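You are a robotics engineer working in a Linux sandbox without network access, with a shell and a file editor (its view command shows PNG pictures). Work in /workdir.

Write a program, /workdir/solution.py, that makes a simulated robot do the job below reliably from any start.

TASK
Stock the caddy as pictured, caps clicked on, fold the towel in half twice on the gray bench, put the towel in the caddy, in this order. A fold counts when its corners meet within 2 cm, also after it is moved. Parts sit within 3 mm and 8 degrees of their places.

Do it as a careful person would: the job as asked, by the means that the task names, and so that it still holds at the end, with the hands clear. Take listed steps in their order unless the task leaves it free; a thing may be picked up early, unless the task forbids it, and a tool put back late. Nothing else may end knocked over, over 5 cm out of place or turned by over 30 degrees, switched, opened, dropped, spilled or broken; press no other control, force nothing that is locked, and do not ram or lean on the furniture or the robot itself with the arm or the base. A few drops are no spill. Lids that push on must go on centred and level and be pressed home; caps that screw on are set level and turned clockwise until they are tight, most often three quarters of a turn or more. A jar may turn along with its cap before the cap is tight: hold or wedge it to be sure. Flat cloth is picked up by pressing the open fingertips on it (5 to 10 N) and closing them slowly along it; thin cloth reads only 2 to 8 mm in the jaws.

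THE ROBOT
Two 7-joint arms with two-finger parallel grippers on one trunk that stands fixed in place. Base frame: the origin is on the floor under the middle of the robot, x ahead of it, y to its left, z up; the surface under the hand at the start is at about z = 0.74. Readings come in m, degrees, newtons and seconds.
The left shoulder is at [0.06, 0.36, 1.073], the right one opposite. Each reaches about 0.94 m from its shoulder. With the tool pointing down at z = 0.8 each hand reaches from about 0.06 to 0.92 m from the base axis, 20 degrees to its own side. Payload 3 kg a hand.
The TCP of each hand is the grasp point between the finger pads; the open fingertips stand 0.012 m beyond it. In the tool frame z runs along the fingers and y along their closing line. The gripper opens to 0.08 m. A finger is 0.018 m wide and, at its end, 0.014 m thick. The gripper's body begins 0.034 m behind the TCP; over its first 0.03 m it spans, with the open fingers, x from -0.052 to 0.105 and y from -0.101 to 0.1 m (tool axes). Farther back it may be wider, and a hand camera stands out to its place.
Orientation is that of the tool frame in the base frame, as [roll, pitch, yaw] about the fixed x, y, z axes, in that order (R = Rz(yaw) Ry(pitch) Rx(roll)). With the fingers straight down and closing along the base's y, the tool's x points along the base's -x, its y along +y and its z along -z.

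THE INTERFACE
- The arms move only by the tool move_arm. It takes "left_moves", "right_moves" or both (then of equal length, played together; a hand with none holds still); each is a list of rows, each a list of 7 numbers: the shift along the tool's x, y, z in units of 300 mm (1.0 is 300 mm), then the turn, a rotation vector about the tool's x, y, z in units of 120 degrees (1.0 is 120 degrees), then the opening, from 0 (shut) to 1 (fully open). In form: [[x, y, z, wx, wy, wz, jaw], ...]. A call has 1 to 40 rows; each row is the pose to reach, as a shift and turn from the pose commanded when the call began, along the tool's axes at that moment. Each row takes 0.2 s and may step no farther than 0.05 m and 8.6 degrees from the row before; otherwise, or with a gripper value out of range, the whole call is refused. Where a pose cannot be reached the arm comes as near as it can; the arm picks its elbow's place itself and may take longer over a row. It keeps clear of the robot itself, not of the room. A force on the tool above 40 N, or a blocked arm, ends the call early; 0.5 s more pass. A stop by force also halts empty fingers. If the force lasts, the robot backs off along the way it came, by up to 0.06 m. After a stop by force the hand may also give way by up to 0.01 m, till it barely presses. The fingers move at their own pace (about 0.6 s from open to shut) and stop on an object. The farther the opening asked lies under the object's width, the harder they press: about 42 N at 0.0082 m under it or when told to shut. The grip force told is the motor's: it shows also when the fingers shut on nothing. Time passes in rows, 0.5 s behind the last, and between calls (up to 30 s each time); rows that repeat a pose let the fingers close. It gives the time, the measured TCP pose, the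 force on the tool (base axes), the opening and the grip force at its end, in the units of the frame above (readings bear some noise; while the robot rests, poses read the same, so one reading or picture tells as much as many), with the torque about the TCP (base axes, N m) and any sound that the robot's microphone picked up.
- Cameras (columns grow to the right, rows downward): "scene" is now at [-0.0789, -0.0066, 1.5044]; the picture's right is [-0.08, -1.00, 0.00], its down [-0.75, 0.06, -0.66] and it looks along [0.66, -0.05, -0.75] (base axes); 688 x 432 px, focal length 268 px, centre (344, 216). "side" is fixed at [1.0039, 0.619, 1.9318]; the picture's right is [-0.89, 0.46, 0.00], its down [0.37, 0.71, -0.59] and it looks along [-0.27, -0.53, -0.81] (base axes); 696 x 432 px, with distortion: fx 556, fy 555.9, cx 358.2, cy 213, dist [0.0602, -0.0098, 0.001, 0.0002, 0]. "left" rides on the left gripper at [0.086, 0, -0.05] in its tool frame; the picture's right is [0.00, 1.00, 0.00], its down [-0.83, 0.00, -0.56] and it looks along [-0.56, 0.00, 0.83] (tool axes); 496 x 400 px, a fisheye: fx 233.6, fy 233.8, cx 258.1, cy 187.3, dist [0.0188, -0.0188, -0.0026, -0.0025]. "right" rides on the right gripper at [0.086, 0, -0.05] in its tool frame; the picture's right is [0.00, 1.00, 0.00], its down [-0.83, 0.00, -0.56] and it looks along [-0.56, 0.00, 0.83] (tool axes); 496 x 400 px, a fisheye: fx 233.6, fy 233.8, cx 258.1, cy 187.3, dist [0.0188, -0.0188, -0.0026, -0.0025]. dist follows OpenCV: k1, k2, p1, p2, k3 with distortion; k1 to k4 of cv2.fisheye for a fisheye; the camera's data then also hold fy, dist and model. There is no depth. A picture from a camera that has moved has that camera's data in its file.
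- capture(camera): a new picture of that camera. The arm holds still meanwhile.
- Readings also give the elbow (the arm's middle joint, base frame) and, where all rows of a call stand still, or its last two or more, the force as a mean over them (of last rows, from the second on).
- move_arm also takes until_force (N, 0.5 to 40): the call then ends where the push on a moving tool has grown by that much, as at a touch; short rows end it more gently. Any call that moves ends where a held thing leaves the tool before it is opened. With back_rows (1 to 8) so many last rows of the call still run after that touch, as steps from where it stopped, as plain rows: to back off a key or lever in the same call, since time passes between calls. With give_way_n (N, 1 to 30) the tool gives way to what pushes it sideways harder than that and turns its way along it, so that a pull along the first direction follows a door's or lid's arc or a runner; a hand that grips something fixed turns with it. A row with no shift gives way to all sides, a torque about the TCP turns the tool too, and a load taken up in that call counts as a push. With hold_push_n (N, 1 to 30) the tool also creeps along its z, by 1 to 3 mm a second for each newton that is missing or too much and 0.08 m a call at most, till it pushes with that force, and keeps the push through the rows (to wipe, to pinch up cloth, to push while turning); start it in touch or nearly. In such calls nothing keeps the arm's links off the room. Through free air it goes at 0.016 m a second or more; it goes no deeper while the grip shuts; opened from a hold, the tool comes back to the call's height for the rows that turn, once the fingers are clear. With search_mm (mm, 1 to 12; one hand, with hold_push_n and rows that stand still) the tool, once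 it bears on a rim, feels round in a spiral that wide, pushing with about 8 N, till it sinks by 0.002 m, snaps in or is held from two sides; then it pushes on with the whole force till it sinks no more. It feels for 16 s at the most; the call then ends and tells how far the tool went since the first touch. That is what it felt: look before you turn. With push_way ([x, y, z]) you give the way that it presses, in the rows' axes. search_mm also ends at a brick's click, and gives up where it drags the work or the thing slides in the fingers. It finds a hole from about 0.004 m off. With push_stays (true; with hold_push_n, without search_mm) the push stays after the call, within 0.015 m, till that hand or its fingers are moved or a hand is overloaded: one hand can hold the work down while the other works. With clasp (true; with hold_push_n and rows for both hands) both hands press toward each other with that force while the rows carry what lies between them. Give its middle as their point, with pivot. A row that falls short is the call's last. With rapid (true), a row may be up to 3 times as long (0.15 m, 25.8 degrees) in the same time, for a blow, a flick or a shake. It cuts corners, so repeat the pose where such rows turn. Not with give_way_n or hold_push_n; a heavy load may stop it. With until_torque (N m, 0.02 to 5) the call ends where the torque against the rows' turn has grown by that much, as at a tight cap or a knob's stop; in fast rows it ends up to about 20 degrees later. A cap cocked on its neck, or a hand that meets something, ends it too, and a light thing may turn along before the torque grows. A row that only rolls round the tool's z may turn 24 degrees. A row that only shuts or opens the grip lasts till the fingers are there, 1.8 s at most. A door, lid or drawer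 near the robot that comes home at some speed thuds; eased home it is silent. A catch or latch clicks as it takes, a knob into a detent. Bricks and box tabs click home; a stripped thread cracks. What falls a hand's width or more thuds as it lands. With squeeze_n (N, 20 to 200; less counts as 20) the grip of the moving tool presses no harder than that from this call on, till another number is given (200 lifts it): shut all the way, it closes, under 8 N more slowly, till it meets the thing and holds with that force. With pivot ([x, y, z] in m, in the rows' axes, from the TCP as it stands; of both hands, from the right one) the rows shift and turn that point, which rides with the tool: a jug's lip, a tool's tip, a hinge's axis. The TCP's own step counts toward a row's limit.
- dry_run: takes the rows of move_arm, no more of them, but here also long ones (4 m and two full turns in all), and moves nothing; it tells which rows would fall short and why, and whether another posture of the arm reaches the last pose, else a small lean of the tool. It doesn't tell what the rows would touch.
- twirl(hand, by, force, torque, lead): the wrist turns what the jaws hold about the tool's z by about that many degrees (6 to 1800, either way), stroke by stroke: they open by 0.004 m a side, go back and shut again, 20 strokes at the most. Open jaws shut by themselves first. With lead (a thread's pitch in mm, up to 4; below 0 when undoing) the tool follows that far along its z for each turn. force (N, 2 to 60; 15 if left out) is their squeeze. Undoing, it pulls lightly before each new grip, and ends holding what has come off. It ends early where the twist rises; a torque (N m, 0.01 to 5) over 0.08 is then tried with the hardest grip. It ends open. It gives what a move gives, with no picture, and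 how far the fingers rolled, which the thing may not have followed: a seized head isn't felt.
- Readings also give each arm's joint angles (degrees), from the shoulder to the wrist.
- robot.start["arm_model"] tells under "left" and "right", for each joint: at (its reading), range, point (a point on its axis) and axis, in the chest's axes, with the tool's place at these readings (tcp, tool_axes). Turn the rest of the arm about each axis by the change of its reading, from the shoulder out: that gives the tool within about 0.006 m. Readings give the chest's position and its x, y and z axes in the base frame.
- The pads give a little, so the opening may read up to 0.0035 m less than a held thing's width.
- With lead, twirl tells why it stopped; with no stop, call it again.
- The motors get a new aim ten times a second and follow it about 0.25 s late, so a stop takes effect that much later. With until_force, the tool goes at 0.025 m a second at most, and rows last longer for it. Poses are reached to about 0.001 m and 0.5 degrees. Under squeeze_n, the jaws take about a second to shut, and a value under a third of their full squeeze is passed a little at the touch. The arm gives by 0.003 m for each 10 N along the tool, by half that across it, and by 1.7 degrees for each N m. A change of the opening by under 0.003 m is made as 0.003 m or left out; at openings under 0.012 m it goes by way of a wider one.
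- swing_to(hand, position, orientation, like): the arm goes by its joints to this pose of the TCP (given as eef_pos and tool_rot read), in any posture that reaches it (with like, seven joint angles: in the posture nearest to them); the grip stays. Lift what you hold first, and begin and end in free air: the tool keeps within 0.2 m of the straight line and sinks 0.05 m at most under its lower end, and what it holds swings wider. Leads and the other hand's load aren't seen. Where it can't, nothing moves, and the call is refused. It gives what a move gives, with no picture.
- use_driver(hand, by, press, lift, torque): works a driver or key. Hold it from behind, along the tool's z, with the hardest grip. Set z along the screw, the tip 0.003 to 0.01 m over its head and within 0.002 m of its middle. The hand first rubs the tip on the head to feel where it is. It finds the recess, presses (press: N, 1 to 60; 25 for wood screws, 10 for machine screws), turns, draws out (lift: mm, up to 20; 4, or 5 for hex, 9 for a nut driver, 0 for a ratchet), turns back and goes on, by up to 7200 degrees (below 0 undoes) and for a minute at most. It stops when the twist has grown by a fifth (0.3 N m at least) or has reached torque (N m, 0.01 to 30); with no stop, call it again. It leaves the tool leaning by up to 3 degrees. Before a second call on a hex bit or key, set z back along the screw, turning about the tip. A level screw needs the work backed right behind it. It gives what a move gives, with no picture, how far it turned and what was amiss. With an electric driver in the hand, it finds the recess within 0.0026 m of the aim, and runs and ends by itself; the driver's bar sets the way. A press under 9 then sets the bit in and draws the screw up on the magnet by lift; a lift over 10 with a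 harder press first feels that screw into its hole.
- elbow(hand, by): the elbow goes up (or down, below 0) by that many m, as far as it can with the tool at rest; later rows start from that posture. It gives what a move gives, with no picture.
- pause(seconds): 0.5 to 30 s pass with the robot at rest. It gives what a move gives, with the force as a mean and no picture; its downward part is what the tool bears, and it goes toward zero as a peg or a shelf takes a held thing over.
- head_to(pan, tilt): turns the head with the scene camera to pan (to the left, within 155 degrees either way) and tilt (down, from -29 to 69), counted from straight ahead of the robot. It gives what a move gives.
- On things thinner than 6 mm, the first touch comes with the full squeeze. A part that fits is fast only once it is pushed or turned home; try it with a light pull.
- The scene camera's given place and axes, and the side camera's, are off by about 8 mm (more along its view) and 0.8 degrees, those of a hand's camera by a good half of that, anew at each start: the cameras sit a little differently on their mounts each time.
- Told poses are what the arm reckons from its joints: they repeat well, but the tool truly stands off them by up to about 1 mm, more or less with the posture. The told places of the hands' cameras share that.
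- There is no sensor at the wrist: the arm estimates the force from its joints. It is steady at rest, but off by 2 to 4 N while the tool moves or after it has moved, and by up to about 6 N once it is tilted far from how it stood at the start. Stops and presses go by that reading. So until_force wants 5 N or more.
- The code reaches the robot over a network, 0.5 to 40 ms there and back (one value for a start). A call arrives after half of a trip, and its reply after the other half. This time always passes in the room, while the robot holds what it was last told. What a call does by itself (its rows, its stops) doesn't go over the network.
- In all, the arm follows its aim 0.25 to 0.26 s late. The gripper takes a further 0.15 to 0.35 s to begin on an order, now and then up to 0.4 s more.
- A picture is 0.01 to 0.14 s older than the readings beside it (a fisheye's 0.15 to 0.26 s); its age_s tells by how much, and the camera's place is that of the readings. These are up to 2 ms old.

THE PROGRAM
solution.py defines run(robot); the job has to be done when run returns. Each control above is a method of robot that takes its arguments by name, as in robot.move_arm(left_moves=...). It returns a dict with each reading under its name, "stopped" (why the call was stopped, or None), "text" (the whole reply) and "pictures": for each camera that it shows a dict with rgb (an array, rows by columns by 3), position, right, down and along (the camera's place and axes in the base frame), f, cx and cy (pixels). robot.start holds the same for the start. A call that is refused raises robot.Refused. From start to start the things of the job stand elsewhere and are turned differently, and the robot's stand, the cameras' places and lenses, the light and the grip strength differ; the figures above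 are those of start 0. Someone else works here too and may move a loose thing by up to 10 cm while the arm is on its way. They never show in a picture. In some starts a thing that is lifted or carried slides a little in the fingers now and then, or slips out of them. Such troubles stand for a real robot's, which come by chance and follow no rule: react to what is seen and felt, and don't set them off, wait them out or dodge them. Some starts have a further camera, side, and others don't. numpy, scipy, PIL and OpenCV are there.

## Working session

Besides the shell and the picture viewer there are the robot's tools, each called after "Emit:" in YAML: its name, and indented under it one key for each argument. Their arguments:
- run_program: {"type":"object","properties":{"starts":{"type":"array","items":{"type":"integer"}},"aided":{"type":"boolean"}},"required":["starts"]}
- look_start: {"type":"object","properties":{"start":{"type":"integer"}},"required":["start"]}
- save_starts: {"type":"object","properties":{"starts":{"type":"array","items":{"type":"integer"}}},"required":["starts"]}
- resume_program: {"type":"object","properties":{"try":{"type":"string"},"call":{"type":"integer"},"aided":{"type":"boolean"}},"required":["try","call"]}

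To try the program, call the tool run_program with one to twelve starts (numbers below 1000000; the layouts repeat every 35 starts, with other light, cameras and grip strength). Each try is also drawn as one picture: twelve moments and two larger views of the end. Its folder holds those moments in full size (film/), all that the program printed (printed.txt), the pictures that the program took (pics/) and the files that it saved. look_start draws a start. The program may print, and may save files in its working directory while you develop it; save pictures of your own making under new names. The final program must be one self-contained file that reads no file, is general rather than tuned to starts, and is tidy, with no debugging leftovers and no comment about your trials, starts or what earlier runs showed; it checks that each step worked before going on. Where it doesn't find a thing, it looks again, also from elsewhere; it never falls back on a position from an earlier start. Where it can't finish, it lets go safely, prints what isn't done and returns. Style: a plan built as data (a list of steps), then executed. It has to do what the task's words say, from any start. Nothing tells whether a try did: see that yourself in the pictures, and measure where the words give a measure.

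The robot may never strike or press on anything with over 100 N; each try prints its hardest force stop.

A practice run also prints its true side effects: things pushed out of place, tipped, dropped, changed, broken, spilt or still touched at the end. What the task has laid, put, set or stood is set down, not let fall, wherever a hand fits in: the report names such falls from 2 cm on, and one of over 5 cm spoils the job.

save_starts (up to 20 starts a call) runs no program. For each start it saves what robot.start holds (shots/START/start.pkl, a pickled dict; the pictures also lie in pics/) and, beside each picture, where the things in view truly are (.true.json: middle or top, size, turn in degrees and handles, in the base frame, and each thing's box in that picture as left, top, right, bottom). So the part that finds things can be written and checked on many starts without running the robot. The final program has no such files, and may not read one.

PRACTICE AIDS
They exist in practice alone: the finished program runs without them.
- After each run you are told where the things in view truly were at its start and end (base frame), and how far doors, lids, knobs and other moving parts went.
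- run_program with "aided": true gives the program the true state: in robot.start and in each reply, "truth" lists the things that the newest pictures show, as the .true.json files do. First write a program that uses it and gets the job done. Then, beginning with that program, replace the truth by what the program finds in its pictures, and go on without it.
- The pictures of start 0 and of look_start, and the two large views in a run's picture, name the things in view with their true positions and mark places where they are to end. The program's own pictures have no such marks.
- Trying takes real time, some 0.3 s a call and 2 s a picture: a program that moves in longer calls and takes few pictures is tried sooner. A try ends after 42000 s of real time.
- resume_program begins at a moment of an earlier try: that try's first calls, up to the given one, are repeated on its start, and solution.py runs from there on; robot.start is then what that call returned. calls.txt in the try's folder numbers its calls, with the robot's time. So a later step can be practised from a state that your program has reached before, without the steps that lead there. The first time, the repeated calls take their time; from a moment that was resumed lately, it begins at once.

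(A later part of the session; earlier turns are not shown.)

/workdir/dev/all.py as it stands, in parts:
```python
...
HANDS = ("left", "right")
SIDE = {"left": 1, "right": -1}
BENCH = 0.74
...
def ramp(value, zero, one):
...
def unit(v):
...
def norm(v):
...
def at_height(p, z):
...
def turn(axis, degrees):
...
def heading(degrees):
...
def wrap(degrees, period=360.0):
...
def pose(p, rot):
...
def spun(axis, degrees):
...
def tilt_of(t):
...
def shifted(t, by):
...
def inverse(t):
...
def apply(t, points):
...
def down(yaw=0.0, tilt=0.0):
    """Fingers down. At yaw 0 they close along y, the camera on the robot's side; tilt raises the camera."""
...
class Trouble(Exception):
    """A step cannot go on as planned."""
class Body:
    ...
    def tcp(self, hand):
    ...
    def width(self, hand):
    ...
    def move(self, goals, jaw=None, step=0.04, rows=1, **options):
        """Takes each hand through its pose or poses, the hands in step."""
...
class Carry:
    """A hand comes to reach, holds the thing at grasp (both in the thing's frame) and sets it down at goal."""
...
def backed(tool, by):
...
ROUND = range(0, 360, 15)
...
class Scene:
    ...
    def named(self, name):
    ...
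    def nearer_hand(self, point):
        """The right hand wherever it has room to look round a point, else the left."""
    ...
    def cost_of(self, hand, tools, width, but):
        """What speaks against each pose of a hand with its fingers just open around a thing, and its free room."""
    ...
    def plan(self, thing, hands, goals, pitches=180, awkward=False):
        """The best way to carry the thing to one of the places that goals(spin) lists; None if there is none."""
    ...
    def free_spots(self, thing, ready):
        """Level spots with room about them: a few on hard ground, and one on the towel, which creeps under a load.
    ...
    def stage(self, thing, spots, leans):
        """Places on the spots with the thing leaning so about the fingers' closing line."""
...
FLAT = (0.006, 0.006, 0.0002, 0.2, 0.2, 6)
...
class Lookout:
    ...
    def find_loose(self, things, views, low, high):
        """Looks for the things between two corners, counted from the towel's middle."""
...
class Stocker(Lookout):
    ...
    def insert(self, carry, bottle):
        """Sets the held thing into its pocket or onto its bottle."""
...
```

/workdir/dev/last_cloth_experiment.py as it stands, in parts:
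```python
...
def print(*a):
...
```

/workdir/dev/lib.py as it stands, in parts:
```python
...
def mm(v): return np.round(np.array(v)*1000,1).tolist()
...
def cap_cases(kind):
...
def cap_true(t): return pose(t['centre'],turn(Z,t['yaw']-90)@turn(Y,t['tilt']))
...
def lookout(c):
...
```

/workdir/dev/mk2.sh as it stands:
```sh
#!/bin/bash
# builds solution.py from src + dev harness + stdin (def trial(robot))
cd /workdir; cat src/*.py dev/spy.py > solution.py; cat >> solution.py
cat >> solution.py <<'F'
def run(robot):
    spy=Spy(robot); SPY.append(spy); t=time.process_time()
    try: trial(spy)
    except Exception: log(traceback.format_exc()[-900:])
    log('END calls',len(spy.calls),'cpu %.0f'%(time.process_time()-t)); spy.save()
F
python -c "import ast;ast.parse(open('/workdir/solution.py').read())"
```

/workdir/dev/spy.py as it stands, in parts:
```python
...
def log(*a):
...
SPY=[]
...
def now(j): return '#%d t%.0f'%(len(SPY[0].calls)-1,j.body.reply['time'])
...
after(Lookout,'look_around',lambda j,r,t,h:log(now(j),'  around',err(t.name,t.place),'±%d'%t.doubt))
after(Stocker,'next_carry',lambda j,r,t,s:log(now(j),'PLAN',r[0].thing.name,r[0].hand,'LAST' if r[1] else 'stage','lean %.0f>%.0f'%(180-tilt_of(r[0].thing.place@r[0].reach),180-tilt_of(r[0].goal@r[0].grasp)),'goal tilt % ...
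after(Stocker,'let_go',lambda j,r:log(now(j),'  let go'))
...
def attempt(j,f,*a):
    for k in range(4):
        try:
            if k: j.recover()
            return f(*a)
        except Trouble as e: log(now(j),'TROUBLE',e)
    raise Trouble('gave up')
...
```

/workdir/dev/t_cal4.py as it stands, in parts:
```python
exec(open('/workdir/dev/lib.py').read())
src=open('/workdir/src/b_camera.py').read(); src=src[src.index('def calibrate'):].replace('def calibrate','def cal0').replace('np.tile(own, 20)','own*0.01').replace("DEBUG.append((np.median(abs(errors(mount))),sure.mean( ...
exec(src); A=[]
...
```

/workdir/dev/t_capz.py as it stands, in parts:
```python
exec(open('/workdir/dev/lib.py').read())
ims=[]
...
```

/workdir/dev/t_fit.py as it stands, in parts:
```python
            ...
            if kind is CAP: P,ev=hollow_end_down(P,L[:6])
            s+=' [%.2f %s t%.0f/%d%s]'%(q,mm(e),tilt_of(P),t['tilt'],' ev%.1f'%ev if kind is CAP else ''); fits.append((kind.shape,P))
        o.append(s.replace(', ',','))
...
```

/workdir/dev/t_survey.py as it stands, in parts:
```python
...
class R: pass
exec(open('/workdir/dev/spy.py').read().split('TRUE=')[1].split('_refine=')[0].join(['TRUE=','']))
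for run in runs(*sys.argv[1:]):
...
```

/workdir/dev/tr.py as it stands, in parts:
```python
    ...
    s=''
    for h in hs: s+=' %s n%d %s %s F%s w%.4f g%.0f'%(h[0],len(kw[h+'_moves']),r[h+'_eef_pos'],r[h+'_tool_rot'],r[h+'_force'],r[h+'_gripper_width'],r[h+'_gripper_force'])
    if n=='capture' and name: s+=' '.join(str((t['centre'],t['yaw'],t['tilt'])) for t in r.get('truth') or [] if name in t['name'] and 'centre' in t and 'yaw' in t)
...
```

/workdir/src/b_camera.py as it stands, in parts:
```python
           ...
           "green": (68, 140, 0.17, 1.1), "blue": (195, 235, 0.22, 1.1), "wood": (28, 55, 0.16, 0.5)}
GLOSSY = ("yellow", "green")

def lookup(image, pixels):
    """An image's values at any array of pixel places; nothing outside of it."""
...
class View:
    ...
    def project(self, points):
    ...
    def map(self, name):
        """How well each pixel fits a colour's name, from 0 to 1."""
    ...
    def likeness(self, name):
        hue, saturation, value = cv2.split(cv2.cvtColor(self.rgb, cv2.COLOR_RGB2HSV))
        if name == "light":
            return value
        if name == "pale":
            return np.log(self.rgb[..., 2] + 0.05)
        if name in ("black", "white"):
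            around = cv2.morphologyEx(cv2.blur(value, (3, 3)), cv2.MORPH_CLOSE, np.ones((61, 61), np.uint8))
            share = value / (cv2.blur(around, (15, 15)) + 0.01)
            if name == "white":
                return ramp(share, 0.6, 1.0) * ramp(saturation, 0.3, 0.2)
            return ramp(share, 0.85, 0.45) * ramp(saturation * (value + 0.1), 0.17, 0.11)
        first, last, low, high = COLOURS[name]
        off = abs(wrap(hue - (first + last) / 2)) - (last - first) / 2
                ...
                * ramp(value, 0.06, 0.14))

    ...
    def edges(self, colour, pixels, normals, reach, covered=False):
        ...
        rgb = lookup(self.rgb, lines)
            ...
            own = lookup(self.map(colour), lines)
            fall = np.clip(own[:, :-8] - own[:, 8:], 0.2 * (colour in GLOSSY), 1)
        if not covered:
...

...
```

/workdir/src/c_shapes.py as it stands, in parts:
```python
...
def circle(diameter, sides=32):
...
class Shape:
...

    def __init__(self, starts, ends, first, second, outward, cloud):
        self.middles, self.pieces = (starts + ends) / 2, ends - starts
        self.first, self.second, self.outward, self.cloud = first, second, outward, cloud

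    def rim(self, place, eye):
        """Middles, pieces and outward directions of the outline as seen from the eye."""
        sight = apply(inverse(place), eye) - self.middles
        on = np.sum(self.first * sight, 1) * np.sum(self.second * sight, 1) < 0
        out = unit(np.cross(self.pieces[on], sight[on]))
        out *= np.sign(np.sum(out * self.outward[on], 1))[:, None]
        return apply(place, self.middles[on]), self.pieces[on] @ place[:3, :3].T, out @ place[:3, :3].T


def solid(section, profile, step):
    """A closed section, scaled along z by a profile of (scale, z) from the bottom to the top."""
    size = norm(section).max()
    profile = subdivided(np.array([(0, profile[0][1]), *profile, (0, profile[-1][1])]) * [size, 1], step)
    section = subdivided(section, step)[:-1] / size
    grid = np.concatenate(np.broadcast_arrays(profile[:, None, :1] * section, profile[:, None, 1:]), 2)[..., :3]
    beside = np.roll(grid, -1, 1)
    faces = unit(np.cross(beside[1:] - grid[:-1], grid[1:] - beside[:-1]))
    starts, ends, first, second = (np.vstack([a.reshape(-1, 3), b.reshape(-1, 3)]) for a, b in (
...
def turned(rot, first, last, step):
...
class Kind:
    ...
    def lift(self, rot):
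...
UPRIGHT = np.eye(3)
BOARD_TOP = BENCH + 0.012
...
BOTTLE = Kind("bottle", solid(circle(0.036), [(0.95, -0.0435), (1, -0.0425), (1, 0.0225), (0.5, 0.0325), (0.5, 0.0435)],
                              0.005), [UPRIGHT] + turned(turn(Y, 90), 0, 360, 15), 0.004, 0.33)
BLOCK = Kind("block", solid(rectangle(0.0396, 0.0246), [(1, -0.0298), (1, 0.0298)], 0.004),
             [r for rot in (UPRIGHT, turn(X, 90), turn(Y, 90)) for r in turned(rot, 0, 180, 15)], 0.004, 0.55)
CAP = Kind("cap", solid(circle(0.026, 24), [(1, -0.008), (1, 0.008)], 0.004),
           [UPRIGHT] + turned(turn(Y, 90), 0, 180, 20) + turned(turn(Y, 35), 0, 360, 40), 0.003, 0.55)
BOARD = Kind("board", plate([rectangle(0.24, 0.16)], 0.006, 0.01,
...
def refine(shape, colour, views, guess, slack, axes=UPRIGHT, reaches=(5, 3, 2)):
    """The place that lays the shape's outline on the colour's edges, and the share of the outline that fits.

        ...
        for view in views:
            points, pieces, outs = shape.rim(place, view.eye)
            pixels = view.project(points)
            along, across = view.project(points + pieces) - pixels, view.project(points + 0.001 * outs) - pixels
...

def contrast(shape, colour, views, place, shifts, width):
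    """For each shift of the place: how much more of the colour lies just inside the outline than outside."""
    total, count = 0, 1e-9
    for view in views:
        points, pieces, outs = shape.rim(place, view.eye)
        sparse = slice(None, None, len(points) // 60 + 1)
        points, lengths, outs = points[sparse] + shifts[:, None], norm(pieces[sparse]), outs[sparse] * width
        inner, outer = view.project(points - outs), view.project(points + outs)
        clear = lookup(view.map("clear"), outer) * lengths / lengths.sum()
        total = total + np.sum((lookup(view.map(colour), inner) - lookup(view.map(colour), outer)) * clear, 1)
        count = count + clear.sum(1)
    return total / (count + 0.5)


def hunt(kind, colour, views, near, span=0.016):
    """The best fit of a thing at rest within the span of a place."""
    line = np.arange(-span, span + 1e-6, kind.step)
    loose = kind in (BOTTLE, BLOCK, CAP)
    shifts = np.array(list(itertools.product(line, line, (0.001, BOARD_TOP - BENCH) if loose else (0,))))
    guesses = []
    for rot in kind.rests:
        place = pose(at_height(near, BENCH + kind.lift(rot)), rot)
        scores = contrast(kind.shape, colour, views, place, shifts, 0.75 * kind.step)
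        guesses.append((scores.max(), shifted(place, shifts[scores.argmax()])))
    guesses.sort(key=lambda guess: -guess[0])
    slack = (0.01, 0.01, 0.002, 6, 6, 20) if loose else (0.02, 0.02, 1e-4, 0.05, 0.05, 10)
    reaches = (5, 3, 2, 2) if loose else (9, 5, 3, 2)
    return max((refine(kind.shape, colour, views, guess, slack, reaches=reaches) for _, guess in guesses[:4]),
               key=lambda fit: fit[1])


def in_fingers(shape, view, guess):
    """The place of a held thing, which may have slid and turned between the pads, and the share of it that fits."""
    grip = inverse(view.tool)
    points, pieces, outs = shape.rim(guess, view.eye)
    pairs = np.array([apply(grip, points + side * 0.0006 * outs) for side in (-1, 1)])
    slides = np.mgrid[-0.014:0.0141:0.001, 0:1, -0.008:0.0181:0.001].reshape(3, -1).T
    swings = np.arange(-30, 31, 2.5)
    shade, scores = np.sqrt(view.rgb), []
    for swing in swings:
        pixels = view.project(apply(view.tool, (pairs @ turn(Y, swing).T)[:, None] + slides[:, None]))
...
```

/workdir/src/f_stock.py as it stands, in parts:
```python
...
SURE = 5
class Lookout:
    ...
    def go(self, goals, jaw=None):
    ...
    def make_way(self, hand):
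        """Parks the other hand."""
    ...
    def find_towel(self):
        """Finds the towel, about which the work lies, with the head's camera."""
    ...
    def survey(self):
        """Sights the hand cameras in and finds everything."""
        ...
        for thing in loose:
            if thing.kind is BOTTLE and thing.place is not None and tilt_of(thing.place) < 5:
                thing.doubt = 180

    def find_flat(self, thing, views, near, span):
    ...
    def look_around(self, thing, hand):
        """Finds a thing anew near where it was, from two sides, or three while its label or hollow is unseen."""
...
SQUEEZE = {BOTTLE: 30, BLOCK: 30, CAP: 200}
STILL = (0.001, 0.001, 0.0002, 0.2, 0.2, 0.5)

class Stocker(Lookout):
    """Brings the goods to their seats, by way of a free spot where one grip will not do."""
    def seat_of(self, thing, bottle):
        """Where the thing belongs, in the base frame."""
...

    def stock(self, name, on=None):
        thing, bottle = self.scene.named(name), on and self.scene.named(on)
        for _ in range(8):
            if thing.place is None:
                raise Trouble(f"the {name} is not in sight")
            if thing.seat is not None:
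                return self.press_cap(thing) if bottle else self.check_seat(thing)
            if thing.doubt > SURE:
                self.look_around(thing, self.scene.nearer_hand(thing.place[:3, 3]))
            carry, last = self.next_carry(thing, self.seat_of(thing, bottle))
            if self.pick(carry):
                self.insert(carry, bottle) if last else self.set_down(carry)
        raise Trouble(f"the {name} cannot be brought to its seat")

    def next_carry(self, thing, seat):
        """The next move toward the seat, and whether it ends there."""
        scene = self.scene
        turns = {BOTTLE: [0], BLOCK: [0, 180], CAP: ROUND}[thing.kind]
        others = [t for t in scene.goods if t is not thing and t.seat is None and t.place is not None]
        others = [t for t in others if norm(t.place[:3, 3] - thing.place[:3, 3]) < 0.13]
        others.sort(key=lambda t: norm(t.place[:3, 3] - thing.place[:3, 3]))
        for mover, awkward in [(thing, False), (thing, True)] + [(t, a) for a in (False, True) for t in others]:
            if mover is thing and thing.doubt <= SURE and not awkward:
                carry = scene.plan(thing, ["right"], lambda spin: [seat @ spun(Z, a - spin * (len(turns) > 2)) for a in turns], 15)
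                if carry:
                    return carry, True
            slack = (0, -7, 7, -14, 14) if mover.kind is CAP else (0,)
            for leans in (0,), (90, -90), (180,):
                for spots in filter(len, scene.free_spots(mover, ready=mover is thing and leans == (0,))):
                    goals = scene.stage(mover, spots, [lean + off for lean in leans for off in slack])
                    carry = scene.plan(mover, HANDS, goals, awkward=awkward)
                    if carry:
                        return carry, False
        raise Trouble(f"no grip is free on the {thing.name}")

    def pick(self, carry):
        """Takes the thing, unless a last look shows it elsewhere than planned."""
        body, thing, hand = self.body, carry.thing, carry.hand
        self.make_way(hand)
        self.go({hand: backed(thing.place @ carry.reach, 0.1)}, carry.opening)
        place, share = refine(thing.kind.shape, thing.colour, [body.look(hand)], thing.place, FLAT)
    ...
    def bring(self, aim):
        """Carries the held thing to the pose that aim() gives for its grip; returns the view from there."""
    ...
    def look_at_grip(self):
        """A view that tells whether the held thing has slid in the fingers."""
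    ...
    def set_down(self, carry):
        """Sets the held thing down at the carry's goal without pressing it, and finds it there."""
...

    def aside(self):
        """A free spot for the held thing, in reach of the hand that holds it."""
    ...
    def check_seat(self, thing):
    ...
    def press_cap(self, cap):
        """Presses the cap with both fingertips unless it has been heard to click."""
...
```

View /workdir/dev/a.png

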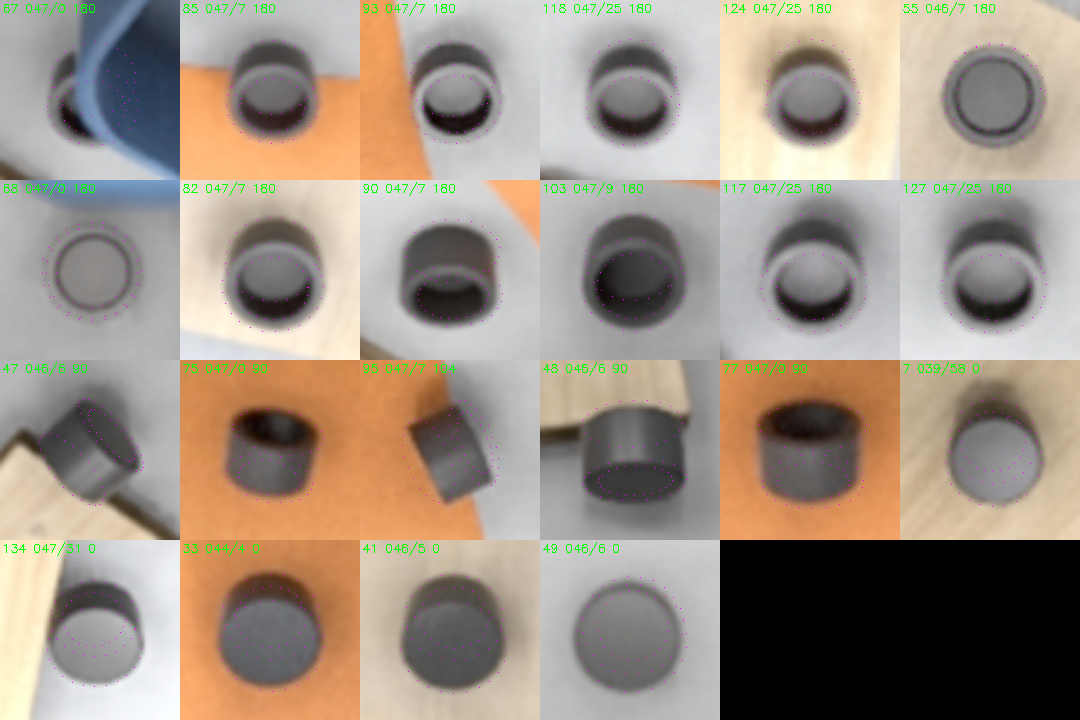

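```bash
cd /workdir; cat > dev/t_cap.py <<'E'
exec(open('/workdir/dev/lib.py').read())
if len(sys.argv)>2: exec(sys.argv[2])
def bad(th,t):
    if th.place is None: return 'None/%d'%t['tilt']
    e=th.place[:3,3]-t['centre']; dt=abs(tilt_of(th.place)-t['tilt'])
    if th.doubt: dt=min(dt,abs(180-tilt_of(th.place)-t['tilt']))
    E.append(norm(e[:2]))
    if norm(e)>.0025 or dt>16 or th.doubt: return '%s t%.0f/%d%s'%(str(mm(e)).replace(' ',''),tilt_of(th.place),t['tilt'],'?'*bool(th.doubt))
K=sys.argv[1]
if 's' in K:
  E=[];out=[]
  for c in cap_cases('survey'):
    j=lookout(c); caps=j.scene.goods[2:4]; j.find_loose(caps,c['V'],(-0.23,0.0),(0.27,0.62)); T=list(c['T'])
    for th in caps:
        t=min(T,key=lambda t:norm(th.place[:3,3]-t['centre']) if th.place is not None else 0); T.remove(t); b=bad(th,t)
        if b: out.append('%d %s %s'%(c['i'],c['run'],b))
  print('SURVEY med %.1f'%(np.median(E)*1e3),' | '.join(out))
if 'a' in K:
  E=[];out=[]
  for c in cap_cases('around'):
    j=lookout(c); th=j.scene.goods[2]; t=c['T'][0]; corner=(t['centre']-j.scene.middle)[:2]; j.find_loose([th],c['V'],corner-.025,corner+.025); b=bad(th,t)
    if b: out.append('%d %s %s'%(c['i'],c['run'],b))
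  print('AROUND med %.1f'%(np.median(E)*1e3),' | '.join(out))
if 'p' in K:
  E=[];out=[];Q=[];N=[]; rng=np.random.default_rng(0)
  for c in cap_cases('pick'):
    t=c['T'][0]
    if 20<t['tilt']<160: continue
    P,q=refine(CAP.shape,'black',c['V'],shifted(cap_true(t),rng.normal(0,.0012,3)*[1,1,0]),FLAT); e=P[:3,3]-t['centre']; E.append(norm(e)); Q.append(q)
    for a in(0,90,180,270): N.append(refine(CAP.shape,'black',c['V'],shifted(cap_true(t),.04*heading(a)),FLAT)[1])
    if norm(e)>.0018 or q<.5: out.append('%d %s t%d q%.2f'%(c['i'],str(mm(e[:2])).replace(' ',''),t['tilt'],q))
  print('PICK med %.1f q %.2f'%(np.median(E)*1e3,np.median(Q)),'null',np.sort(N)[-5:].round(2),' | '.join(out))
E
echo OLD; python dev/t_cap.py sap
python - <<'E'
import re
p='/workdir/src/c_shapes.py'; s=open(p).read()
s=s.replace('''    def __init__(self, starts, ends, first, second, outward, cloud):
        self.middles, self.pieces = (starts + ends) / 2, ends - starts
        self.first, self.second, self.outward, self.cloud = first, second, outward, cloud

    def rim(self, place, eye):
        """Middles, pieces and outward directions of the outline as seen from the eye."""
        sight = apply(inverse(place), eye) - self.middles
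        on = np.sum(self.first * sight, 1) * np.sum(self.second * sight, 1) < 0
''','''    def __init__(self, starts, ends, first, second, outward, cloud):
        self.middles, self.pieces = (starts + ends) / 2, ends - starts
        self.first, self.second, self.outward, self.cloud = first, second, outward, cloud
        self.creases = np.zeros(len(starts), bool)

    def hollowed(self, diameter, z):
        """Adds the mouth of a hollow in the lower end, and makes the sharp edges count within the outline, too."""
        ring = np.insert(circle(diameter, 24), 2, z, 1)
        middles, below = (ring[1:] + ring[:-1]) / 2, np.tile(-Z, (24, 1))
        self.creases = np.r_[np.sum(self.first * self.second, 1) < 0.5, np.ones(24, bool)]
        self.middles, self.pieces = np.vstack([self.middles, middles]), np.vstack([self.pieces, np.diff(ring, axis=0)])
        self.first, self.second = np.vstack([self.first, below]), np.vstack([self.second, below])
        self.outward = np.vstack([self.outward, middles * (1, 1, 0)])
        return self

    def rim(self, place, eye, creases=True):
        """Middles, pieces and outward directions of the edges that show from the eye."""
        sight = unit(apply(inverse(place), eye) - self.middles)
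        first, second = np.sum(self.first * sight, 1), np.sum(self.second * sight, 1)
        on = (first * second < 0) | (self.creases & creases & (np.minimum(first, second) > 0.15))
''')
s=s.replace('''        points, pieces, outs = shape.rim(place, view.eye)
        sparse''','''        points, pieces, outs = shape.rim(place, view.eye, creases=False)
        sparse''')
s=s.replace('''[(1, -0.008), (1, 0.008)], 0.004),
           [UPRIGHT] + turned(turn(Y, 90), 0, 180, 20) + turned(turn(Y, 35), 0, 360, 40), 0.003, 0.55)''','''[(1, -0.008), (1, 0.008)], 0.004).hollowed(0.0185, -0.008),
           [UPRIGHT] + turned(turn(Y, 90), 0, 180, 20) + turned(turn(Y, 35), 0, 360, 40), 0.003, 0.55)''')
s=s.replace('''    return max((refine(kind.shape, colour, views, guess, slack, reaches=reaches) for _, guess in guesses[:4]),
               key=lambda fit: fit[1])''','''    likely = [guess for rank, (_, guess) in enumerate(guesses) if rank < 4 or (kind is CAP and tilt_of(guess) < 1)]
    likely += [guess @ spun(X, 180) for guess in likely if kind is CAP]
    fits = [refine(kind.shape, colour, views, guess, slack, reaches=reaches) for guess in likely]
    return max(fits, key=lambda fit: fit[1] - 0.08 * (kind is CAP and abs(wrap(tilt_of(fit[0]), 90)) > 12))''')
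open(p,'w').write(s)
p='/workdir/src/b_camera.py'; s=open(p).read()
s=s.replace('''GLOSSY = ("yellow", "green")''','''GLOSS = {"yellow": 0.2, "green": 0.2, "black": 0.3}''').replace("0.2 * (colour in GLOSSY)","GLOSS.get(colour, 0)")
open(p,'w').write(s)
E
for g in .2 .3 1; do echo NEW $g; python dev/t_cap.py sap "GLOSS['black']=$g"; done
```

```text
OLD
SURVEY med 1.0 2 038/42 [-2.6,0.1,2.6] t45/180? | 8 039/59 [-1.1,0.1,0.3] t37/33? | 8 039/59 [-4.3,-0.2,3.5] t124/90 | 13 039/65 [-0.5,-0.3,3.8] t36/0 | 26 042/4 [-1.4,2.1,0.0] t0/0 | 43 046/6 [-0.7,0.8,0.0] t90/90? | 131 047/31 [1.2,0.7,4.9] t37/0
AROUND med 0.7 12 039/64 [1.8,0.0,4.1] t27/0 | 69 047/0 None/179 | 75 047/0 [0.8,-1.0,-1.0] t90/90? | 76 047/0 [0.8,-1.2,-1.0] t90/90? | 97 047/7 [-0.4,-0.1,-7.0] t0/105 | 120 047/25 [-0.4,-0.3,2.2] t138/180 | 124 047/25 [-0.7,-0.9,2.7] t43/180?
PICK med 0.7 q 0.83 null [0.17 0.18 0.2  0.36 0.91] 54 [-2.4,2.5] t180 q0.45 | 57 [1.9,0.6] t180 q0.48 | 66 [1.2,2.0] t180 q0.37 | 68 [1.0,2.4] t180 q0.40 | 81 [-1.3,1.9] t180 q0.45 | 90 [-0.7,1.9] t180 q0.79 | 107 [-1.4,-1.3] t180 q0.82 | 116 [0.2,2.0] t180 q0.89 | 117 [-2.2,2.5] t180 q0.30 | 121 [-0.4,-1.9] t180 q0.84 | 123 [-1.9,-1.7] t180 q0.74 | 125 [-1.0,-0.1] t180 q0.37 | 127 [-1.8,1.8] t180 q0.43 | 130 [-2.1,2.9] t180 q0.42
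NEW .2
SURVEY med 1.1 2 038/42 [-2.9,0.9,0.0] t180/180 | 8 039/59 [-1.1,0.1,0.4] t37/33? | 10 039/60 [0.8,-0.1,1.5] t33/180 | 14 039/67 None/33 | 26 042/4 [-1.4,2.1,0.0] t0/0 | 43 046/6 [-0.8,0.7,0.0] t90/90? | 50 046/7 [-0.4,2.3,-1.8] t166/180 | 64 047/0 None/180 | 78 047/7 [-0.4,1.7,-0.2] t32/180? | 115 047/25 [0.8,0.3,-1.0] t151/180? | 115 047/25 [0.2,0.0,0.4] t36/34? | 131 047/31 [1.9,0.9,2.6] t25/0
AROUND med 0.7 47 046/6 None/90 | 67 047/0 None/180 | 75 047/0 [0.9,-1.1,-1.0] t90/90? | 76 047/0 [0.8,-1.2,-1.0] t90/90? | 97 047/7 None/105 | 120 047/25 [-0.3,-0.1,2.1] t138/180
PICK med 0.7 q 0.62 null [0.2  0.2  0.22 0.22 0.33] 54 [0.3,0.8] t180 q0.49 | 56 [1.2,1.2] t175 q0.48 | 57 [1.8,0.5] t180 q0.40 | 66 [1.4,0.2] t180 q0.41 | 68 [0.9,1.3] t180 q0.36 | 107 [-1.3,-1.4] t180 q0.56 | 116 [0.1,1.9] t180 q0.60 | 117 [-2.1,1.9] t180 q0.38 | 127 [-0.1,0.2] t180 q0.39 | 130 [-2.0,2.2] t180 q0.44
NEW .3
SURVEY med 1.1 1 038/41 [-0.3,-0.2,0.0] t90/90? | 2 038/42 [-2.8,0.9,0.0] t180/180 | 8 039/59 [-1.1,0.1,0.5] t37/33? | 10 039/60 [0.8,-0.1,1.5] t33/180 | 14 039/67 None/33 | 15 039/69 [1.1,-2.1,5.0] t90/180? | 16 039/70 [1.2,-2.1,2.0] t18/180? | 17 039/77 [1.3,-1.6,5.0] t90/180? | 26 042/4 [-1.4,2.1,0.0] t0/0 | 43 046/6 [-0.7,0.8,0.0] t90/90? | 50 046/7 [-0.3,2.3,-1.6] t166/180 | 78 047/7 [1.8,-0.6,5.0] t90/180 | 115 047/25 [0.8,0.3,-1.0] t151/180? | 115 047/25 [0.5,-0.0,0.6] t35/34? | 131 047/31 [2.0,0.8,1.1] t17/0
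AROUND med 0.7 75 047/0 [0.9,-1.1,-1.0] t90/90? | 76 047/0 [0.8,-1.2,-1.0] t90/90? | 97 047/7 None/105 | 126 047/25 [-0.9,0.4,2.3] t139/180
PICK med 0.7 q 0.69 null [0.24 0.26 0.28 0.29 0.37] 56 [1.2,1.2] t175 q0.48 | 62 [1.6,-0.9] t0 q0.74 | 66 [0.7,-1.6] t180 q0.41 | 68 [-0.0,1.1] t180 q0.44 | 107 [-1.3,-1.3] t180 q0.63 | 116 [-0.0,1.8] t180 q0.67 | 130 [-1.0,1.3] t180 q0.31
NEW 1
SURVEY med 1.1 1 038/41 [-0.3,-0.1,0.0] t90/90? | 2 038/42 [-2.8,0.9,0.0] t180/180 | 8 039/59 [-1.0,0.1,0.6] t37/33? | 10 039/60 [0.8,-0.1,1.5] t33/180 | 16 039/70 [2.4,0.6,-5.5] t22/180 | 17 039/77 [1.3,-1.6,5.0] t90/180 | 26 042/4 [-1.5,2.2,0.0] t0/0 | 26 042/4 [-1.3,2.1,0.0] t0/0 | 29 044/4 [-1.5,2.1,0.0] t0/0 | 29 044/4 [-1.4,2.1,0.0] t0/0 | 43 046/6 [-0.8,0.8,0.0] t90/90? | 64 047/0 [1.2,0.5,-5.2] t19/180 | 78 047/7 [1.8,-0.7,5.0] t90/180 | 115 047/25 [0.6,0.0,0.6] t34/34? | 115 047/25 [0.8,0.3,-1.0] t151/180?
AROUND med 0.7 75 047/0 [0.9,-1.0,-1.0] t90/90? | 76 047/0 [0.8,-1.2,-1.0] t90/90? | 97 047/7 None/105
PICK med 0.7 q 0.78 null [0.31 0.33 0.37 0.38 0.43] 62 [1.6,-1.0] t0 q0.84 | 107 [-1.3,-1.3] t180 q0.71
```

```bash
cd /workdir; python - <<'E'
p='/workdir/src/c_shapes.py'; s=open(p).read()
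a=s.index('def contrast('); b=s.index('def in_fingers(')
s=s[:a]+'''def contrast(shape, colour, views, place, shifts, width):
    """For each shift of the place: how much more of the colour lies just inside the outline than outside.

    With no colour: how much of the shape's edges shows at all."""
    total, count = 0, 1e-9
    for view in views:
        points, pieces, outs = shape.rim(place, view.eye, creases=not colour)
        sparse = slice(None, None, len(points) // 60 + 1)
        points, lengths, outs = points[sparse] + shifts[:, None], norm(pieces[sparse]), outs[sparse] * width
        inner, outer = view.project(points - outs), view.project(points + outs)
        clear = lookup(view.map("clear"), outer) * lengths / lengths.sum()
        step = lookup(view.map(colour or "shade"), inner) - lookup(view.map(colour or "shade"), outer)
        total = total + np.sum((step if colour else ramp(norm(step), 0.02, 0.16)) * clear, 1)
        count = count + clear.sum(1)
    return total / (count + 0.5)


def hunt(kind, colour, views, near, span=0.016):
    """The best fit of a thing at rest within the span of a place."""
    def best_shift(place, colour, step, span, heights):
        line = np.arange(-span, span + 1e-6, step)
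        shifts = np.array(list(itertools.product(line, line, heights)))
        scores = contrast(kind.shape, colour, views, place, shifts, 0.75 * step)
        return scores.max(), shifted(place, shifts[scores.argmax()])

    loose = kind in (BOTTLE, BLOCK, CAP)
    heights = (0.001, BOARD_TOP - BENCH) if loose else (0,)
    guesses = [best_shift(pose(at_height(near, BENCH + kind.lift(rot)), rot), colour, kind.step, span, heights)
               for rot in kind.rests]
    slack = (0.01, 0.01, 0.002, 6, 6, 20) if loose else (0.02, 0.02, 1e-4, 0.05, 0.05, 10)
    reaches = (5, 3, 2, 2) if loose else (9, 5, 3, 2)
    if kind is CAP:
        reaches = (3, 2, 2)
        guesses = [best_shift(pose(at_height(guess[:3, 3], BENCH + CAP.lift(guess[:3, :3])), guess[:3, :3] @ turn(X, flip)),
                              None, 0.0015, 0.006, heights) for _, guess in guesses for flip in (0, 180)]
    guesses.sort(key=lambda guess: -guess[0])
    fits = [refine(kind.shape, colour, views, guess, slack, reaches=reaches) for _, guess in guesses[:4]]
    return max(fits, key=lambda fit: fit[1] - 0.05 * (kind is CAP and abs(wrap(tilt_of(fit[0]), 90)) > 12))


'''+s[b:]
open(p,'w').write(s)
p='/workdir/src/b_camera.py'; s=open(p).read()
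s=s.replace('"black": 0.3}','"black": 1.0}').replace('''        if name == "light":
            return value
''','''        if name == "light":
            return value
        if name == "shade":
            return np.sqrt(self.rgb)
''')
open(p,'w').write(s)
E
sed -i 's/shade, scores = np.sqrt(view.rgb), \[\]/shade, scores = view.map("shade"), []/' src/c_shapes.py; time python dev/t_cap.py sap
```

```text
SURVEY med 1.0 1 038/41 [-0.3,-0.1,0.0] t90/90? | 2 038/42 [-2.8,0.9,0.0] t180/180 | 8 039/59 [-1.0,0.1,0.5] t37/33? | 16 039/70 [2.2,0.1,-3.7] t27/180 | 26 042/4 [-1.5,2.2,0.0] t0/0 | 26 042/4 [-1.4,2.1,0.0] t0/0 | 29 044/4 [-1.6,2.1,0.0] t0/0 | 29 044/4 [-1.4,2.1,0.0] t0/0 | 43 046/6 [-0.8,0.8,0.0] t90/90? | 64 047/0 [1.0,0.4,-2.9] t27/180 | 115 047/25 [0.6,-0.0,0.8] t35/34?
AROUND med 0.7 75 047/0 [0.9,-1.0,-1.0] t90/90? | 76 047/0 [0.8,-1.3,-1.0] t90/90? | 97 047/7 [-0.2,2.6,-2.0] t90/105?
PICK med 0.7 q 0.78 null [0.31 0.33 0.37 0.38 0.43] 62 [1.6,-1.0] t0 q0.84 | 107 [-1.3,-1.3] t180 q0.71
real	1m18.964s
user	1m14.700s
sys	0m5.959s
```

```bash
cd /workdir; python - <<'E'
p='/workdir/src/f_stock.py'; s=open(p).read()
s=s.replace('''            if thing.kind is BOTTLE and thing.place is not None and tilt_of(thing.place) < 5:
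                thing.doubt = 180
''','''            if thing.place is not None and (thing.kind is CAP or (thing.kind is BOTTLE and tilt_of(thing.place) < 5)):
                thing.doubt = 180
''')
a=s.index('    def stock(self'); b=s.index('    def pick(self')
s=s[:a]+'''    def stock(self, name, on=None):
        thing, bottle = self.scene.named(name), on and self.scene.named(on)
        for moves in range(8):
            if thing.place is None:
                raise Trouble(f"the {name} is not in sight")
            if thing.seat is not None:
                return self.press_cap(thing) if bottle else self.check_seat(thing)
            if thing.doubt > SURE:
                self.look_around(thing, self.scene.nearer_hand(thing.place[:3, 3]))
            carry, finish = self.next_carry(thing, bottle, bold=moves > 0)
            if self.pick(carry):
                finish(carry)
        raise Trouble(f"the {name} cannot be brought to its seat")

    def next_carry(self, thing, bottle, bold):
        """The next move toward the seat and its second half; if bold, an awkward grip comes before a mere change of spot."""
        scene, seat = self.scene, self.seat_of(thing, bottle)
        turns = {BOTTLE: [0], BLOCK: [0, 180], CAP: ROUND}[thing.kind]
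        if thing.doubt <= SURE:
            carry = scene.plan(thing, ["right"], lambda spin: [seat @ spun(Z, a - spin * (len(turns) > 2)) for a in turns], 15)
            if carry:
                return carry, lambda carry: self.insert(carry, bottle)
        if thing.kind is CAP and tilt_of(thing.place) > 125:
            for awkward, hand in itertools.product((False, True), HANDS):
                carry = scene.plan(thing, [hand], lambda spin: [thing.place], awkward=awkward)
                if carry:
                    return carry, self.turn_over
        others = [t for t in scene.goods if t is not thing and t.seat is None and t.place is not None]
        others = [t for t in others if norm(t.place[:3, 3] - thing.place[:3, 3]) < 0.13]
        others.sort(key=lambda t: norm(t.place[:3, 3] - thing.place[:3, 3]))
        ways = [(thing, 0, False)] + [(thing, 0, True)] * bold + [(thing, 90, False), (thing, 0, True), (thing, 90, True)]
        ways += [(t, lean, awkward) for awkward in (False, True) for t in others for lean in (0, 90, 180)]
        for mover, lean, awkward in ways:
            leans = [side + off for side in {lean, wrap(-lean)} for off in ((0, -7, 7, -14, 14) if mover.kind is CAP else (0,))]
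            for spots in filter(len, scene.free_spots(mover, ready=mover is thing and lean == 0)):
                carry = scene.plan(mover, HANDS, scene.stage(mover, spots, leans), awkward=awkward)
                if carry:
                    return carry, self.set_down
        raise Trouble(f"no grip is free on the {thing.name}")

'''+s[b:]
s=s.replace('''    def aside(self):''','''    def turn_over(self, carry):
        """Passes the held cap to the other hand, which takes it crosswise from its closed end and sets it down."""
        body, scene, cap, giver = self.body, self.scene, carry.thing, carry.hand
        taker = HANDS[giver == "left"]
        giving, taking = (turn(Y, roll) @ down(90 * SIDE[hand], 90) for hand, roll in ((giver, -45), (taker, -135)))

        def offer():
            return pose(MEETING, giving @ turn(Y, -np.degrees(np.arctan2(carry.grasp[2, 0], carry.grasp[2, 2]))))

        def take(short):
            return backed(pose((body.tcp(giver) @ inverse(carry.grasp))[:3, 3], taking), short)

        self.bring(offer)
        self.go({giver: offer()})
        self.go({taker: take(0.1)}, carry.width + 0.022)
        self.look_at_grip()
        body.move({taker: take(0.04)})
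        if body.move({taker: take(0.007)}, until_force=9):
            body.move({taker: take(0.1)})
            raise Trouble(f"the {cap.name} cannot be passed on")
        body.move({taker: body.tcp(taker)}, jaw=0, rows=3, squeeze_n=SQUEEZE[CAP])
        if abs(body.width(taker) + 0.001 - carry.width) > 0.004:
            body.move({taker: body.tcp(taker)}, jaw=carry.width + 0.022)
            body.move({taker: take(0.1)})
            raise Trouble(f"the {cap.name} cannot be passed on")
        body.move({giver: body.tcp(giver)}, jaw=carry.width + 0.02)
        body.move({giver: backed(body.tcp(giver), 0.1)}, step=0.02)
        grasp = pose(0.007 * Z, down())
        self.held = carry = Carry(cap, taker, grasp, grasp, carry.width, carry.width + 0.01, None)
        self.make_way(taker)
        for spots in filter(len, scene.free_spots(cap, ready=True)):
            goals = np.array(scene.stage(cap, spots, [0])(0))
            cost = scene.cost_of(taker, goals @ grasp, carry.width, [cap])[0]
            if np.isfinite(cost.min()):
                carry.goal = goals[cost.argmin()]
                return self.set_down(carry)
        raise Trouble(f"no spot is free for the {cap.name}")

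    def aside(self):''')
s=s.replace('''STILL = (''','''MEETING = np.array([0.45, 0.0, 1.0])
STILL = (''')
open(p,'w').write(s)
p='/workdir/dev/spy.py'; s=open(p).read()
s=s.replace("lambda j,r,t,s:log(now(j),'PLAN',r[0].thing.name,r[0].hand,'LAST' if r[1] else 'stage'","lambda j,r,t,s,bold:log(now(j),'PLAN',r[0].thing.name,r[0].hand,'LAST' if r[1].__name__=='<lambda>' else r[1].__name__")
s=s.replace("    for k in range(4):\n        try:","    for k in range(4):\n        if len(SPY[0].calls)>LIMIT[0]: raise Trouble('dev limit')\n        try:").replace("JOB=[]","JOB=[]; LIMIT=[420]")
open(p,'w').write(s)
E
dev/mk2.sh <<'E'
def trial(r):
    j=Stocker(r); j.find_towel(); j.survey(); LIMIT[0]=200
    for cap in j.scene.goods[2:4]:
        if cap.place is None: log('no cap'); continue
        j.look_around(cap,j.scene.nearer_hand(cap.place[:3,3]))
        if tilt_of(cap.place)>125:
            carry,finish=j.next_carry(cap,j.scene.goods[0],False)
            if j.pick(carry): finish(carry)
E
```

```text
(no output)
```

Emit:
run_program:
  starts: [0,10,25,34]
  aided: true

```text
start 0: the program ran to its end; ended at 123 s after 77 calls; force stops 0; side effects: none; picture: runs/048_start0/film.png
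truly, at the start (base frame, m): polish bottle middle [0.801, 0.242, 0.758], turned -72.0 degrees; cleaner bottle middle [0.61, 0.131, 0.795], turned 74.0 degrees; red buffing block middle [0.546, 0.138, 0.782], turned -149.0 degrees; blue buffing block middle [0.618, 0.181, 0.782], turned 1.0 degrees; black bottle cap middle [0.671, 0.319, 0.748], turned -152.0 degrees; black bottle cap middle [0.509, 0.285, 0.76], turned 79.0 degrees; towel middle [0.667, -0.12, 0.741], its own corners [[0.493, 0.059, 0.741], [0.492, -0.283, 0.741], [0.833, -0.293, 0.741], [0.834, 0.051, 0.741]], 100% lying open; gray bench top [0.847, -0.12, 0.74], turned 90.0 degrees; caddy top [0.681, -0.45, 0.746], turned -90.0 degrees; caddy middle [0.652, -0.45, 0.752], turned -90.0 degrees; care goods board middle [0.602, 0.206, 0.746], turned -98.0 degrees; towel tub middle [0.761, 0.4, 0.77], turned -94.0 degrees
truly, at the end (base frame, m): polish bottle middle [0.801, 0.242, 0.758], turned -72.0 degrees; cleaner bottle middle [0.61, 0.131, 0.795], turned 74.0 degrees; red buffing block middle [0.546, 0.138, 0.782], turned -149.0 degrees; blue buffing block middle [0.618, 0.181, 0.782], turned 1.0 degrees; black bottle cap middle [0.54, -0.019, 0.749], turned 42.0 degrees; black bottle cap middle [0.509, 0.285, 0.76], turned 79.0 degrees; towel middle [0.667, -0.12, 0.741], its own corners [[0.493, 0.059, 0.741], [0.492, -0.283, 0.741], [0.833, -0.293, 0.741], [0.834, 0.051, 0.741]], 100% lying open; gray bench top [0.847, -0.12, 0.74], turned 90.0 degrees; caddy top [0.681, -0.45, 0.746], turned -90.0 degrees; care goods board middle [0.602, 0.206, 0.746], turned -98.0 degrees

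start 10: the program ran to its end; ended at 129 s after 78 calls; force stops 0; side effects: none; picture: runs/048_start10/film.png
truly, at the start (base frame, m): polish bottle middle [0.719, 0.169, 0.758], turned -97.0 degrees; cleaner bottle middle [0.631, 0.105, 0.795], turned -117.0 degrees; red buffing block middle [0.561, 0.199, 0.782], turned 172.0 degrees; blue buffing block middle [0.485, 0.212, 0.782], turned -113.0 degrees; black bottle cap middle [0.426, 0.064, 0.748], turned -146.0 degrees; black bottle cap middle [0.364, 0.193, 0.748], turned -43.0 degrees; towel middle [0.567, -0.17, 0.741], its own corners [[0.393, 0.009, 0.741], [0.392, -0.333, 0.741], [0.733, -0.343, 0.741], [0.734, 0.001, 0.741]], 100% lying open; gray bench top [0.747, -0.17, 0.74], turned 90.0 degrees; caddy top [0.581, -0.5, 0.746], turned -90.0 degrees; caddy middle [0.552, -0.5, 0.752], turned -90.0 degrees; care goods board middle [0.529, 0.151, 0.746], turned -94.0 degrees; towel tub middle [0.763, 0.345, 0.77], turned -85.0 degrees; care kit leaflet middle [0.912, -0.139, 0.873], turned -84.0 degrees
truly, at the end (base frame, m): polish bottle middle [0.719, 0.169, 0.758], turned -97.0 degrees; cleaner bottle middle [0.631, 0.105, 0.795], turned -117.0 degrees; red buffing block middle [0.561, 0.199, 0.782], turned 172.0 degrees; blue buffing block middle [0.485, 0.212, 0.782], turned -113.0 degrees; black bottle cap middle [0.426, 0.064, 0.748], turned -146.0 degrees; black bottle cap middle [0.612, 0.021, 0.748], turned -89.0 degrees; towel middle [0.567, -0.17, 0.741], its own corners [[0.393, 0.009, 0.741], [0.392, -0.333, 0.741], [0.733, -0.343, 0.741], [0.734, 0.001, 0.741]], 100% lying open; gray bench top [0.747, -0.17, 0.74], turned 90.0 degrees; caddy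 top [0.581, -0.5, 0.746], turned -90.0 degrees; care goods board middle [0.529, 0.151, 0.746], turned -94.0 degrees; care kit leaflet middle [0.912, -0.139, 0.873], turned -84.0 degrees; towel tub middle [0.763, 0.345, 0.77], turned -85.0 degrees

start 25: the program ran to its end; ended at 118 s after 77 calls; force stops 0; side effects: none; picture: runs/048_start25/film.png
truly, at the start (base frame, m): polish bottle middle [0.607, 0.09, 0.795], turned -90.0 degrees; cleaner bottle middle [0.565, 0.026, 0.795], turned -80.0 degrees; red buffing block middle [0.487, 0.123, 0.782], turned -176.0 degrees; blue buffing block middle [0.45, 0.03, 0.782], turned 157.0 degrees; black bottle cap middle [0.395, 0.028, 0.754], turned 76.0 degrees; black bottle cap middle [0.599, 0.17, 0.748], turned 3.0 degrees; towel middle [0.567, -0.27, 0.741], its own corners [[0.393, -0.091, 0.741], [0.392, -0.433, 0.741], [0.733, -0.443, 0.741], [0.734, -0.099, 0.741]], 100% lying open; gray bench top [0.747, -0.27, 0.74], turned 90.0 degrees; caddy top [0.581, -0.6, 0.746], turned -90.0 degrees; care goods board middle [0.527, 0.05, 0.746], turned -90.0 degrees; caddy middle [0.552, -0.6, 0.752], turned -90.0 degrees; towel tub middle [0.799, 0.186, 0.77], turned -102.0 degrees; care kit leaflet middle [0.894, -0.272, 0.873], turned -106.0 degrees
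truly, at the end (base frame, m): polish bottle middle [0.607, 0.09, 0.795], turned -90.0 degrees; cleaner bottle middle [0.565, 0.026, 0.795], turned -80.0 degrees; red buffing block middle [0.487, 0.123, 0.782], turned -176.0 degrees; blue buffing block middle [0.45, 0.03, 0.782], turned 157.0 degrees; black bottle cap middle [0.395, 0.028, 0.754], turned 76.0 degrees; black bottle cap middle [0.429, -0.079, 0.748], turned -33.0 degrees; towel middle [0.567, -0.27, 0.741], its own corners [[0.393, -0.091, 0.741], [0.392, -0.433, 0.741], [0.733, -0.443, 0.741], [0.734, -0.099, 0.741]], 100% lying open; gray bench top [0.747, -0.27, 0.74], turned 90.0 degrees; caddy top [0.581, -0.6, 0.746], turned -90.0 degrees; care goods board middle [0.527, 0.05, 0.746], turned -90.0 degrees

start 34: the program ran to its end; ended at 121 s after 77 calls; force stops 0; side effects: none; picture: runs/048_start34/film.png
truly, at the start (base frame, m): polish bottle middle [0.711, 0.197, 0.795], turned 30.0 degrees; cleaner bottle middle [0.682, 0.001, 0.759], turned -9.0 degrees; red buffing block middle [0.618, 0.129, 0.782], turned 85.0 degrees; blue buffing block middle [0.612, 0.011, 0.754], turned -177.0 degrees; black bottle cap middle [0.693, 0.133, 0.76], turned 55.0 degrees; black bottle cap middle [0.521, 0.273, 0.748], turned -79.0 degrees; towel middle [0.667, -0.17, 0.741], its own corners [[0.494, 0.01, 0.741], [0.492, -0.333, 0.741], [0.833, -0.343, 0.741], [0.834, 0.001, 0.741]], 100% lying open; gray bench top [0.847, -0.17, 0.74], turned 90.0 degrees; caddy top [0.681, -0.5, 0.746], turned -90.0 degrees; care goods board middle [0.613, 0.151, 0.746], turned -88.0 degrees; caddy middle [0.652, -0.5, 0.752], turned -90.0 degrees; towel tub middle [0.858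, 0.345, 0.77], turned -82.0 degrees
truly, at the end (base frame, m): polish bottle middle [0.711, 0.197, 0.795], turned 30.0 degrees; cleaner bottle middle [0.682, 0.001, 0.759], turned -9.0 degrees; red buffing block middle [0.618, 0.129, 0.782], turned 85.0 degrees; blue buffing block middle [0.612, 0.011, 0.754], turned -177.0 degrees; black bottle cap middle [0.693, 0.133, 0.76], turned 55.0 degrees; black bottle cap middle [0.56, -0.139, 0.749], turned -10.0 degrees; towel middle [0.667, -0.17, 0.741], its own corners [[0.494, 0.01, 0.741], [0.492, -0.333, 0.741], [0.833, -0.343, 0.741], [0.834, 0.001, 0.741]], 100% lying open; gray bench top [0.847, -0.17, 0.74], turned 90.0 degrees; caddy top [0.681, -0.5, 0.746], turned -90.0 degrees; care goods board middle [0.613, 0.151, 0.746], turned -88.0 degrees; caddy middle [0.652, -0.5, 0.752], turned -90.0 degrees
```

```bash
cd /workdir; for d in runs/048*; do echo == $d; grep -v SURVEY $d/log.txt | cut -c1-170 | head -16; done
```

```text
== runs/048_start0
#38 t54   around first cap e[0.6,-0.7,-0.3] t0/0 ±0
#44 t63   around second cap e[0.6,-0.0,0.0] t180/180 ±0
#44 t63 PLAN second cap left turn_over lean 30>30 goal tilt 180 open 13 at [0.0, 6.2, -10.8]
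    #47 pick q0.59 d[-0.4,0.3,0.0] 0.0° first cap e[0.2,0.3,0.0] t180/180
    #54 grip q0.60 d[-0.1,-0.5,0.0] 2.3° guess e[-0.2,-0.5,-0.4] t90/89 w 0.025
    #58 grip q0.59 d[-0.1,-0.3,0.3] 3.1° guess e[0.4,-0.5,-0.5] t90/90 w 0.025
    #67 grip q0.72 d[-1.6,0.4,-1.2] 3.1° guess e[0.4,-1.5,-0.7] t0/1 w 0.0246
#71 t116   let go
#77 t123   around second cap e[1.1,-1.0,-1.3] t0/1 ±0
END calls 78 cpu 14
== runs/048_start10
#38 t54   around first cap e[-0.2,-1.1,0.0] t0/0 ±0
#44 t63   around second cap e[-0.6,-0.9,0.0] t180/180 ±0
#44 t63 PLAN second cap left turn_over lean 0>0 goal tilt 180 open 21 at [-0.0, 0.0, -7.0]
    #48 pick q0.66 d[1.9,-1.5,0.0] 1.6° first cap e[1.4,-2.5,0.0] t180/180
    #55 grip q0.69 d[-2.1,-0.3,1.3] 1.4° guess e[0.4,-0.4,0.2] t90/90 w 0.0248
    #59 grip q0.68 d[-2.2,-0.5,1.4] 1.5° guess e[0.8,-0.5,-0.4] t90/90 w 0.0248
    #68 grip q0.88 d[-1.4,0.7,0.2] 0.1° guess e[0.4,-0.2,-0.2] t0/0 w 0.0252
#72 t121   let go
#78 t129   around second cap e[-0.5,-1.1,0.0] t0/0 ±0
END calls 79 cpu 12
== runs/048_start25
#38 t52   around first cap e[-0.0,-0.4,0.0] t180/180 ±0
#38 t52 PLAN first cap left turn_over lean 15>15 goal tilt 180 open 8 at [-7.8, -2.1, -10.8]
    #41 pick q0.71 d[0.7,-0.6,-0.1] 0.0° first cap e[0.6,-1.0,-0.1] t180/180
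    #48 grip q0.65 d[-2.1,0.0,1.0] 0.3° guess e[0.4,-0.6,-0.1] t90/90 w 0.0248
    #52 grip q0.67 d[-2.1,0.0,1.0] 0.3° guess e[0.8,-0.8,-0.9] t90/90 w 0.0248
    #61 grip q0.80 d[-3.4,0.4,0.7] 0.8° guess e[1.3,-0.4,0.4] t0/0 w 0.0248
#65 t102   let go
#71 t110   around first cap e[0.9,1.4,0.0] t0/0 ±0
#77 t118   around second cap e[1.0,1.6,-1.0] t33/34 ±0
END calls 78 cpu 14
== runs/048_start34
#38 t54   around first cap e[-0.4,-0.1,-0.5] t0/0 ±0
#44 t62   around second cap e[-0.7,0.7,0.0] t180/180 ±0
#44 t62 PLAN second cap left turn_over lean 0>0 goal tilt 180 open 22 at [0.0, 0.0, -7.0]
    #47 pick q0.72 d[0.2,-0.9,-0.0] 2.6° first cap e[-0.5,-0.2,-0.0] t180/180
    #54 grip q0.68 d[-1.8,-0.4,0.0] 0.9° guess e[0.4,-0.1,-0.3] t90/90 w 0.0253
    #58 grip q0.69 d[-2.4,-0.4,0.1] 0.9° guess e[0.3,-0.3,-0.2] t90/90 w 0.0253
    #67 grip q0.71 d[-2.6,-0.5,-0.9] 0.2° guess e[-0.2,-1.4,-1.5] t0/0 w 0.0246
#71 t112   let go
#77 t121   around second cap e[0.7,-0.9,-1.0] t0/0 ±0
END calls 78 cpu 15
```

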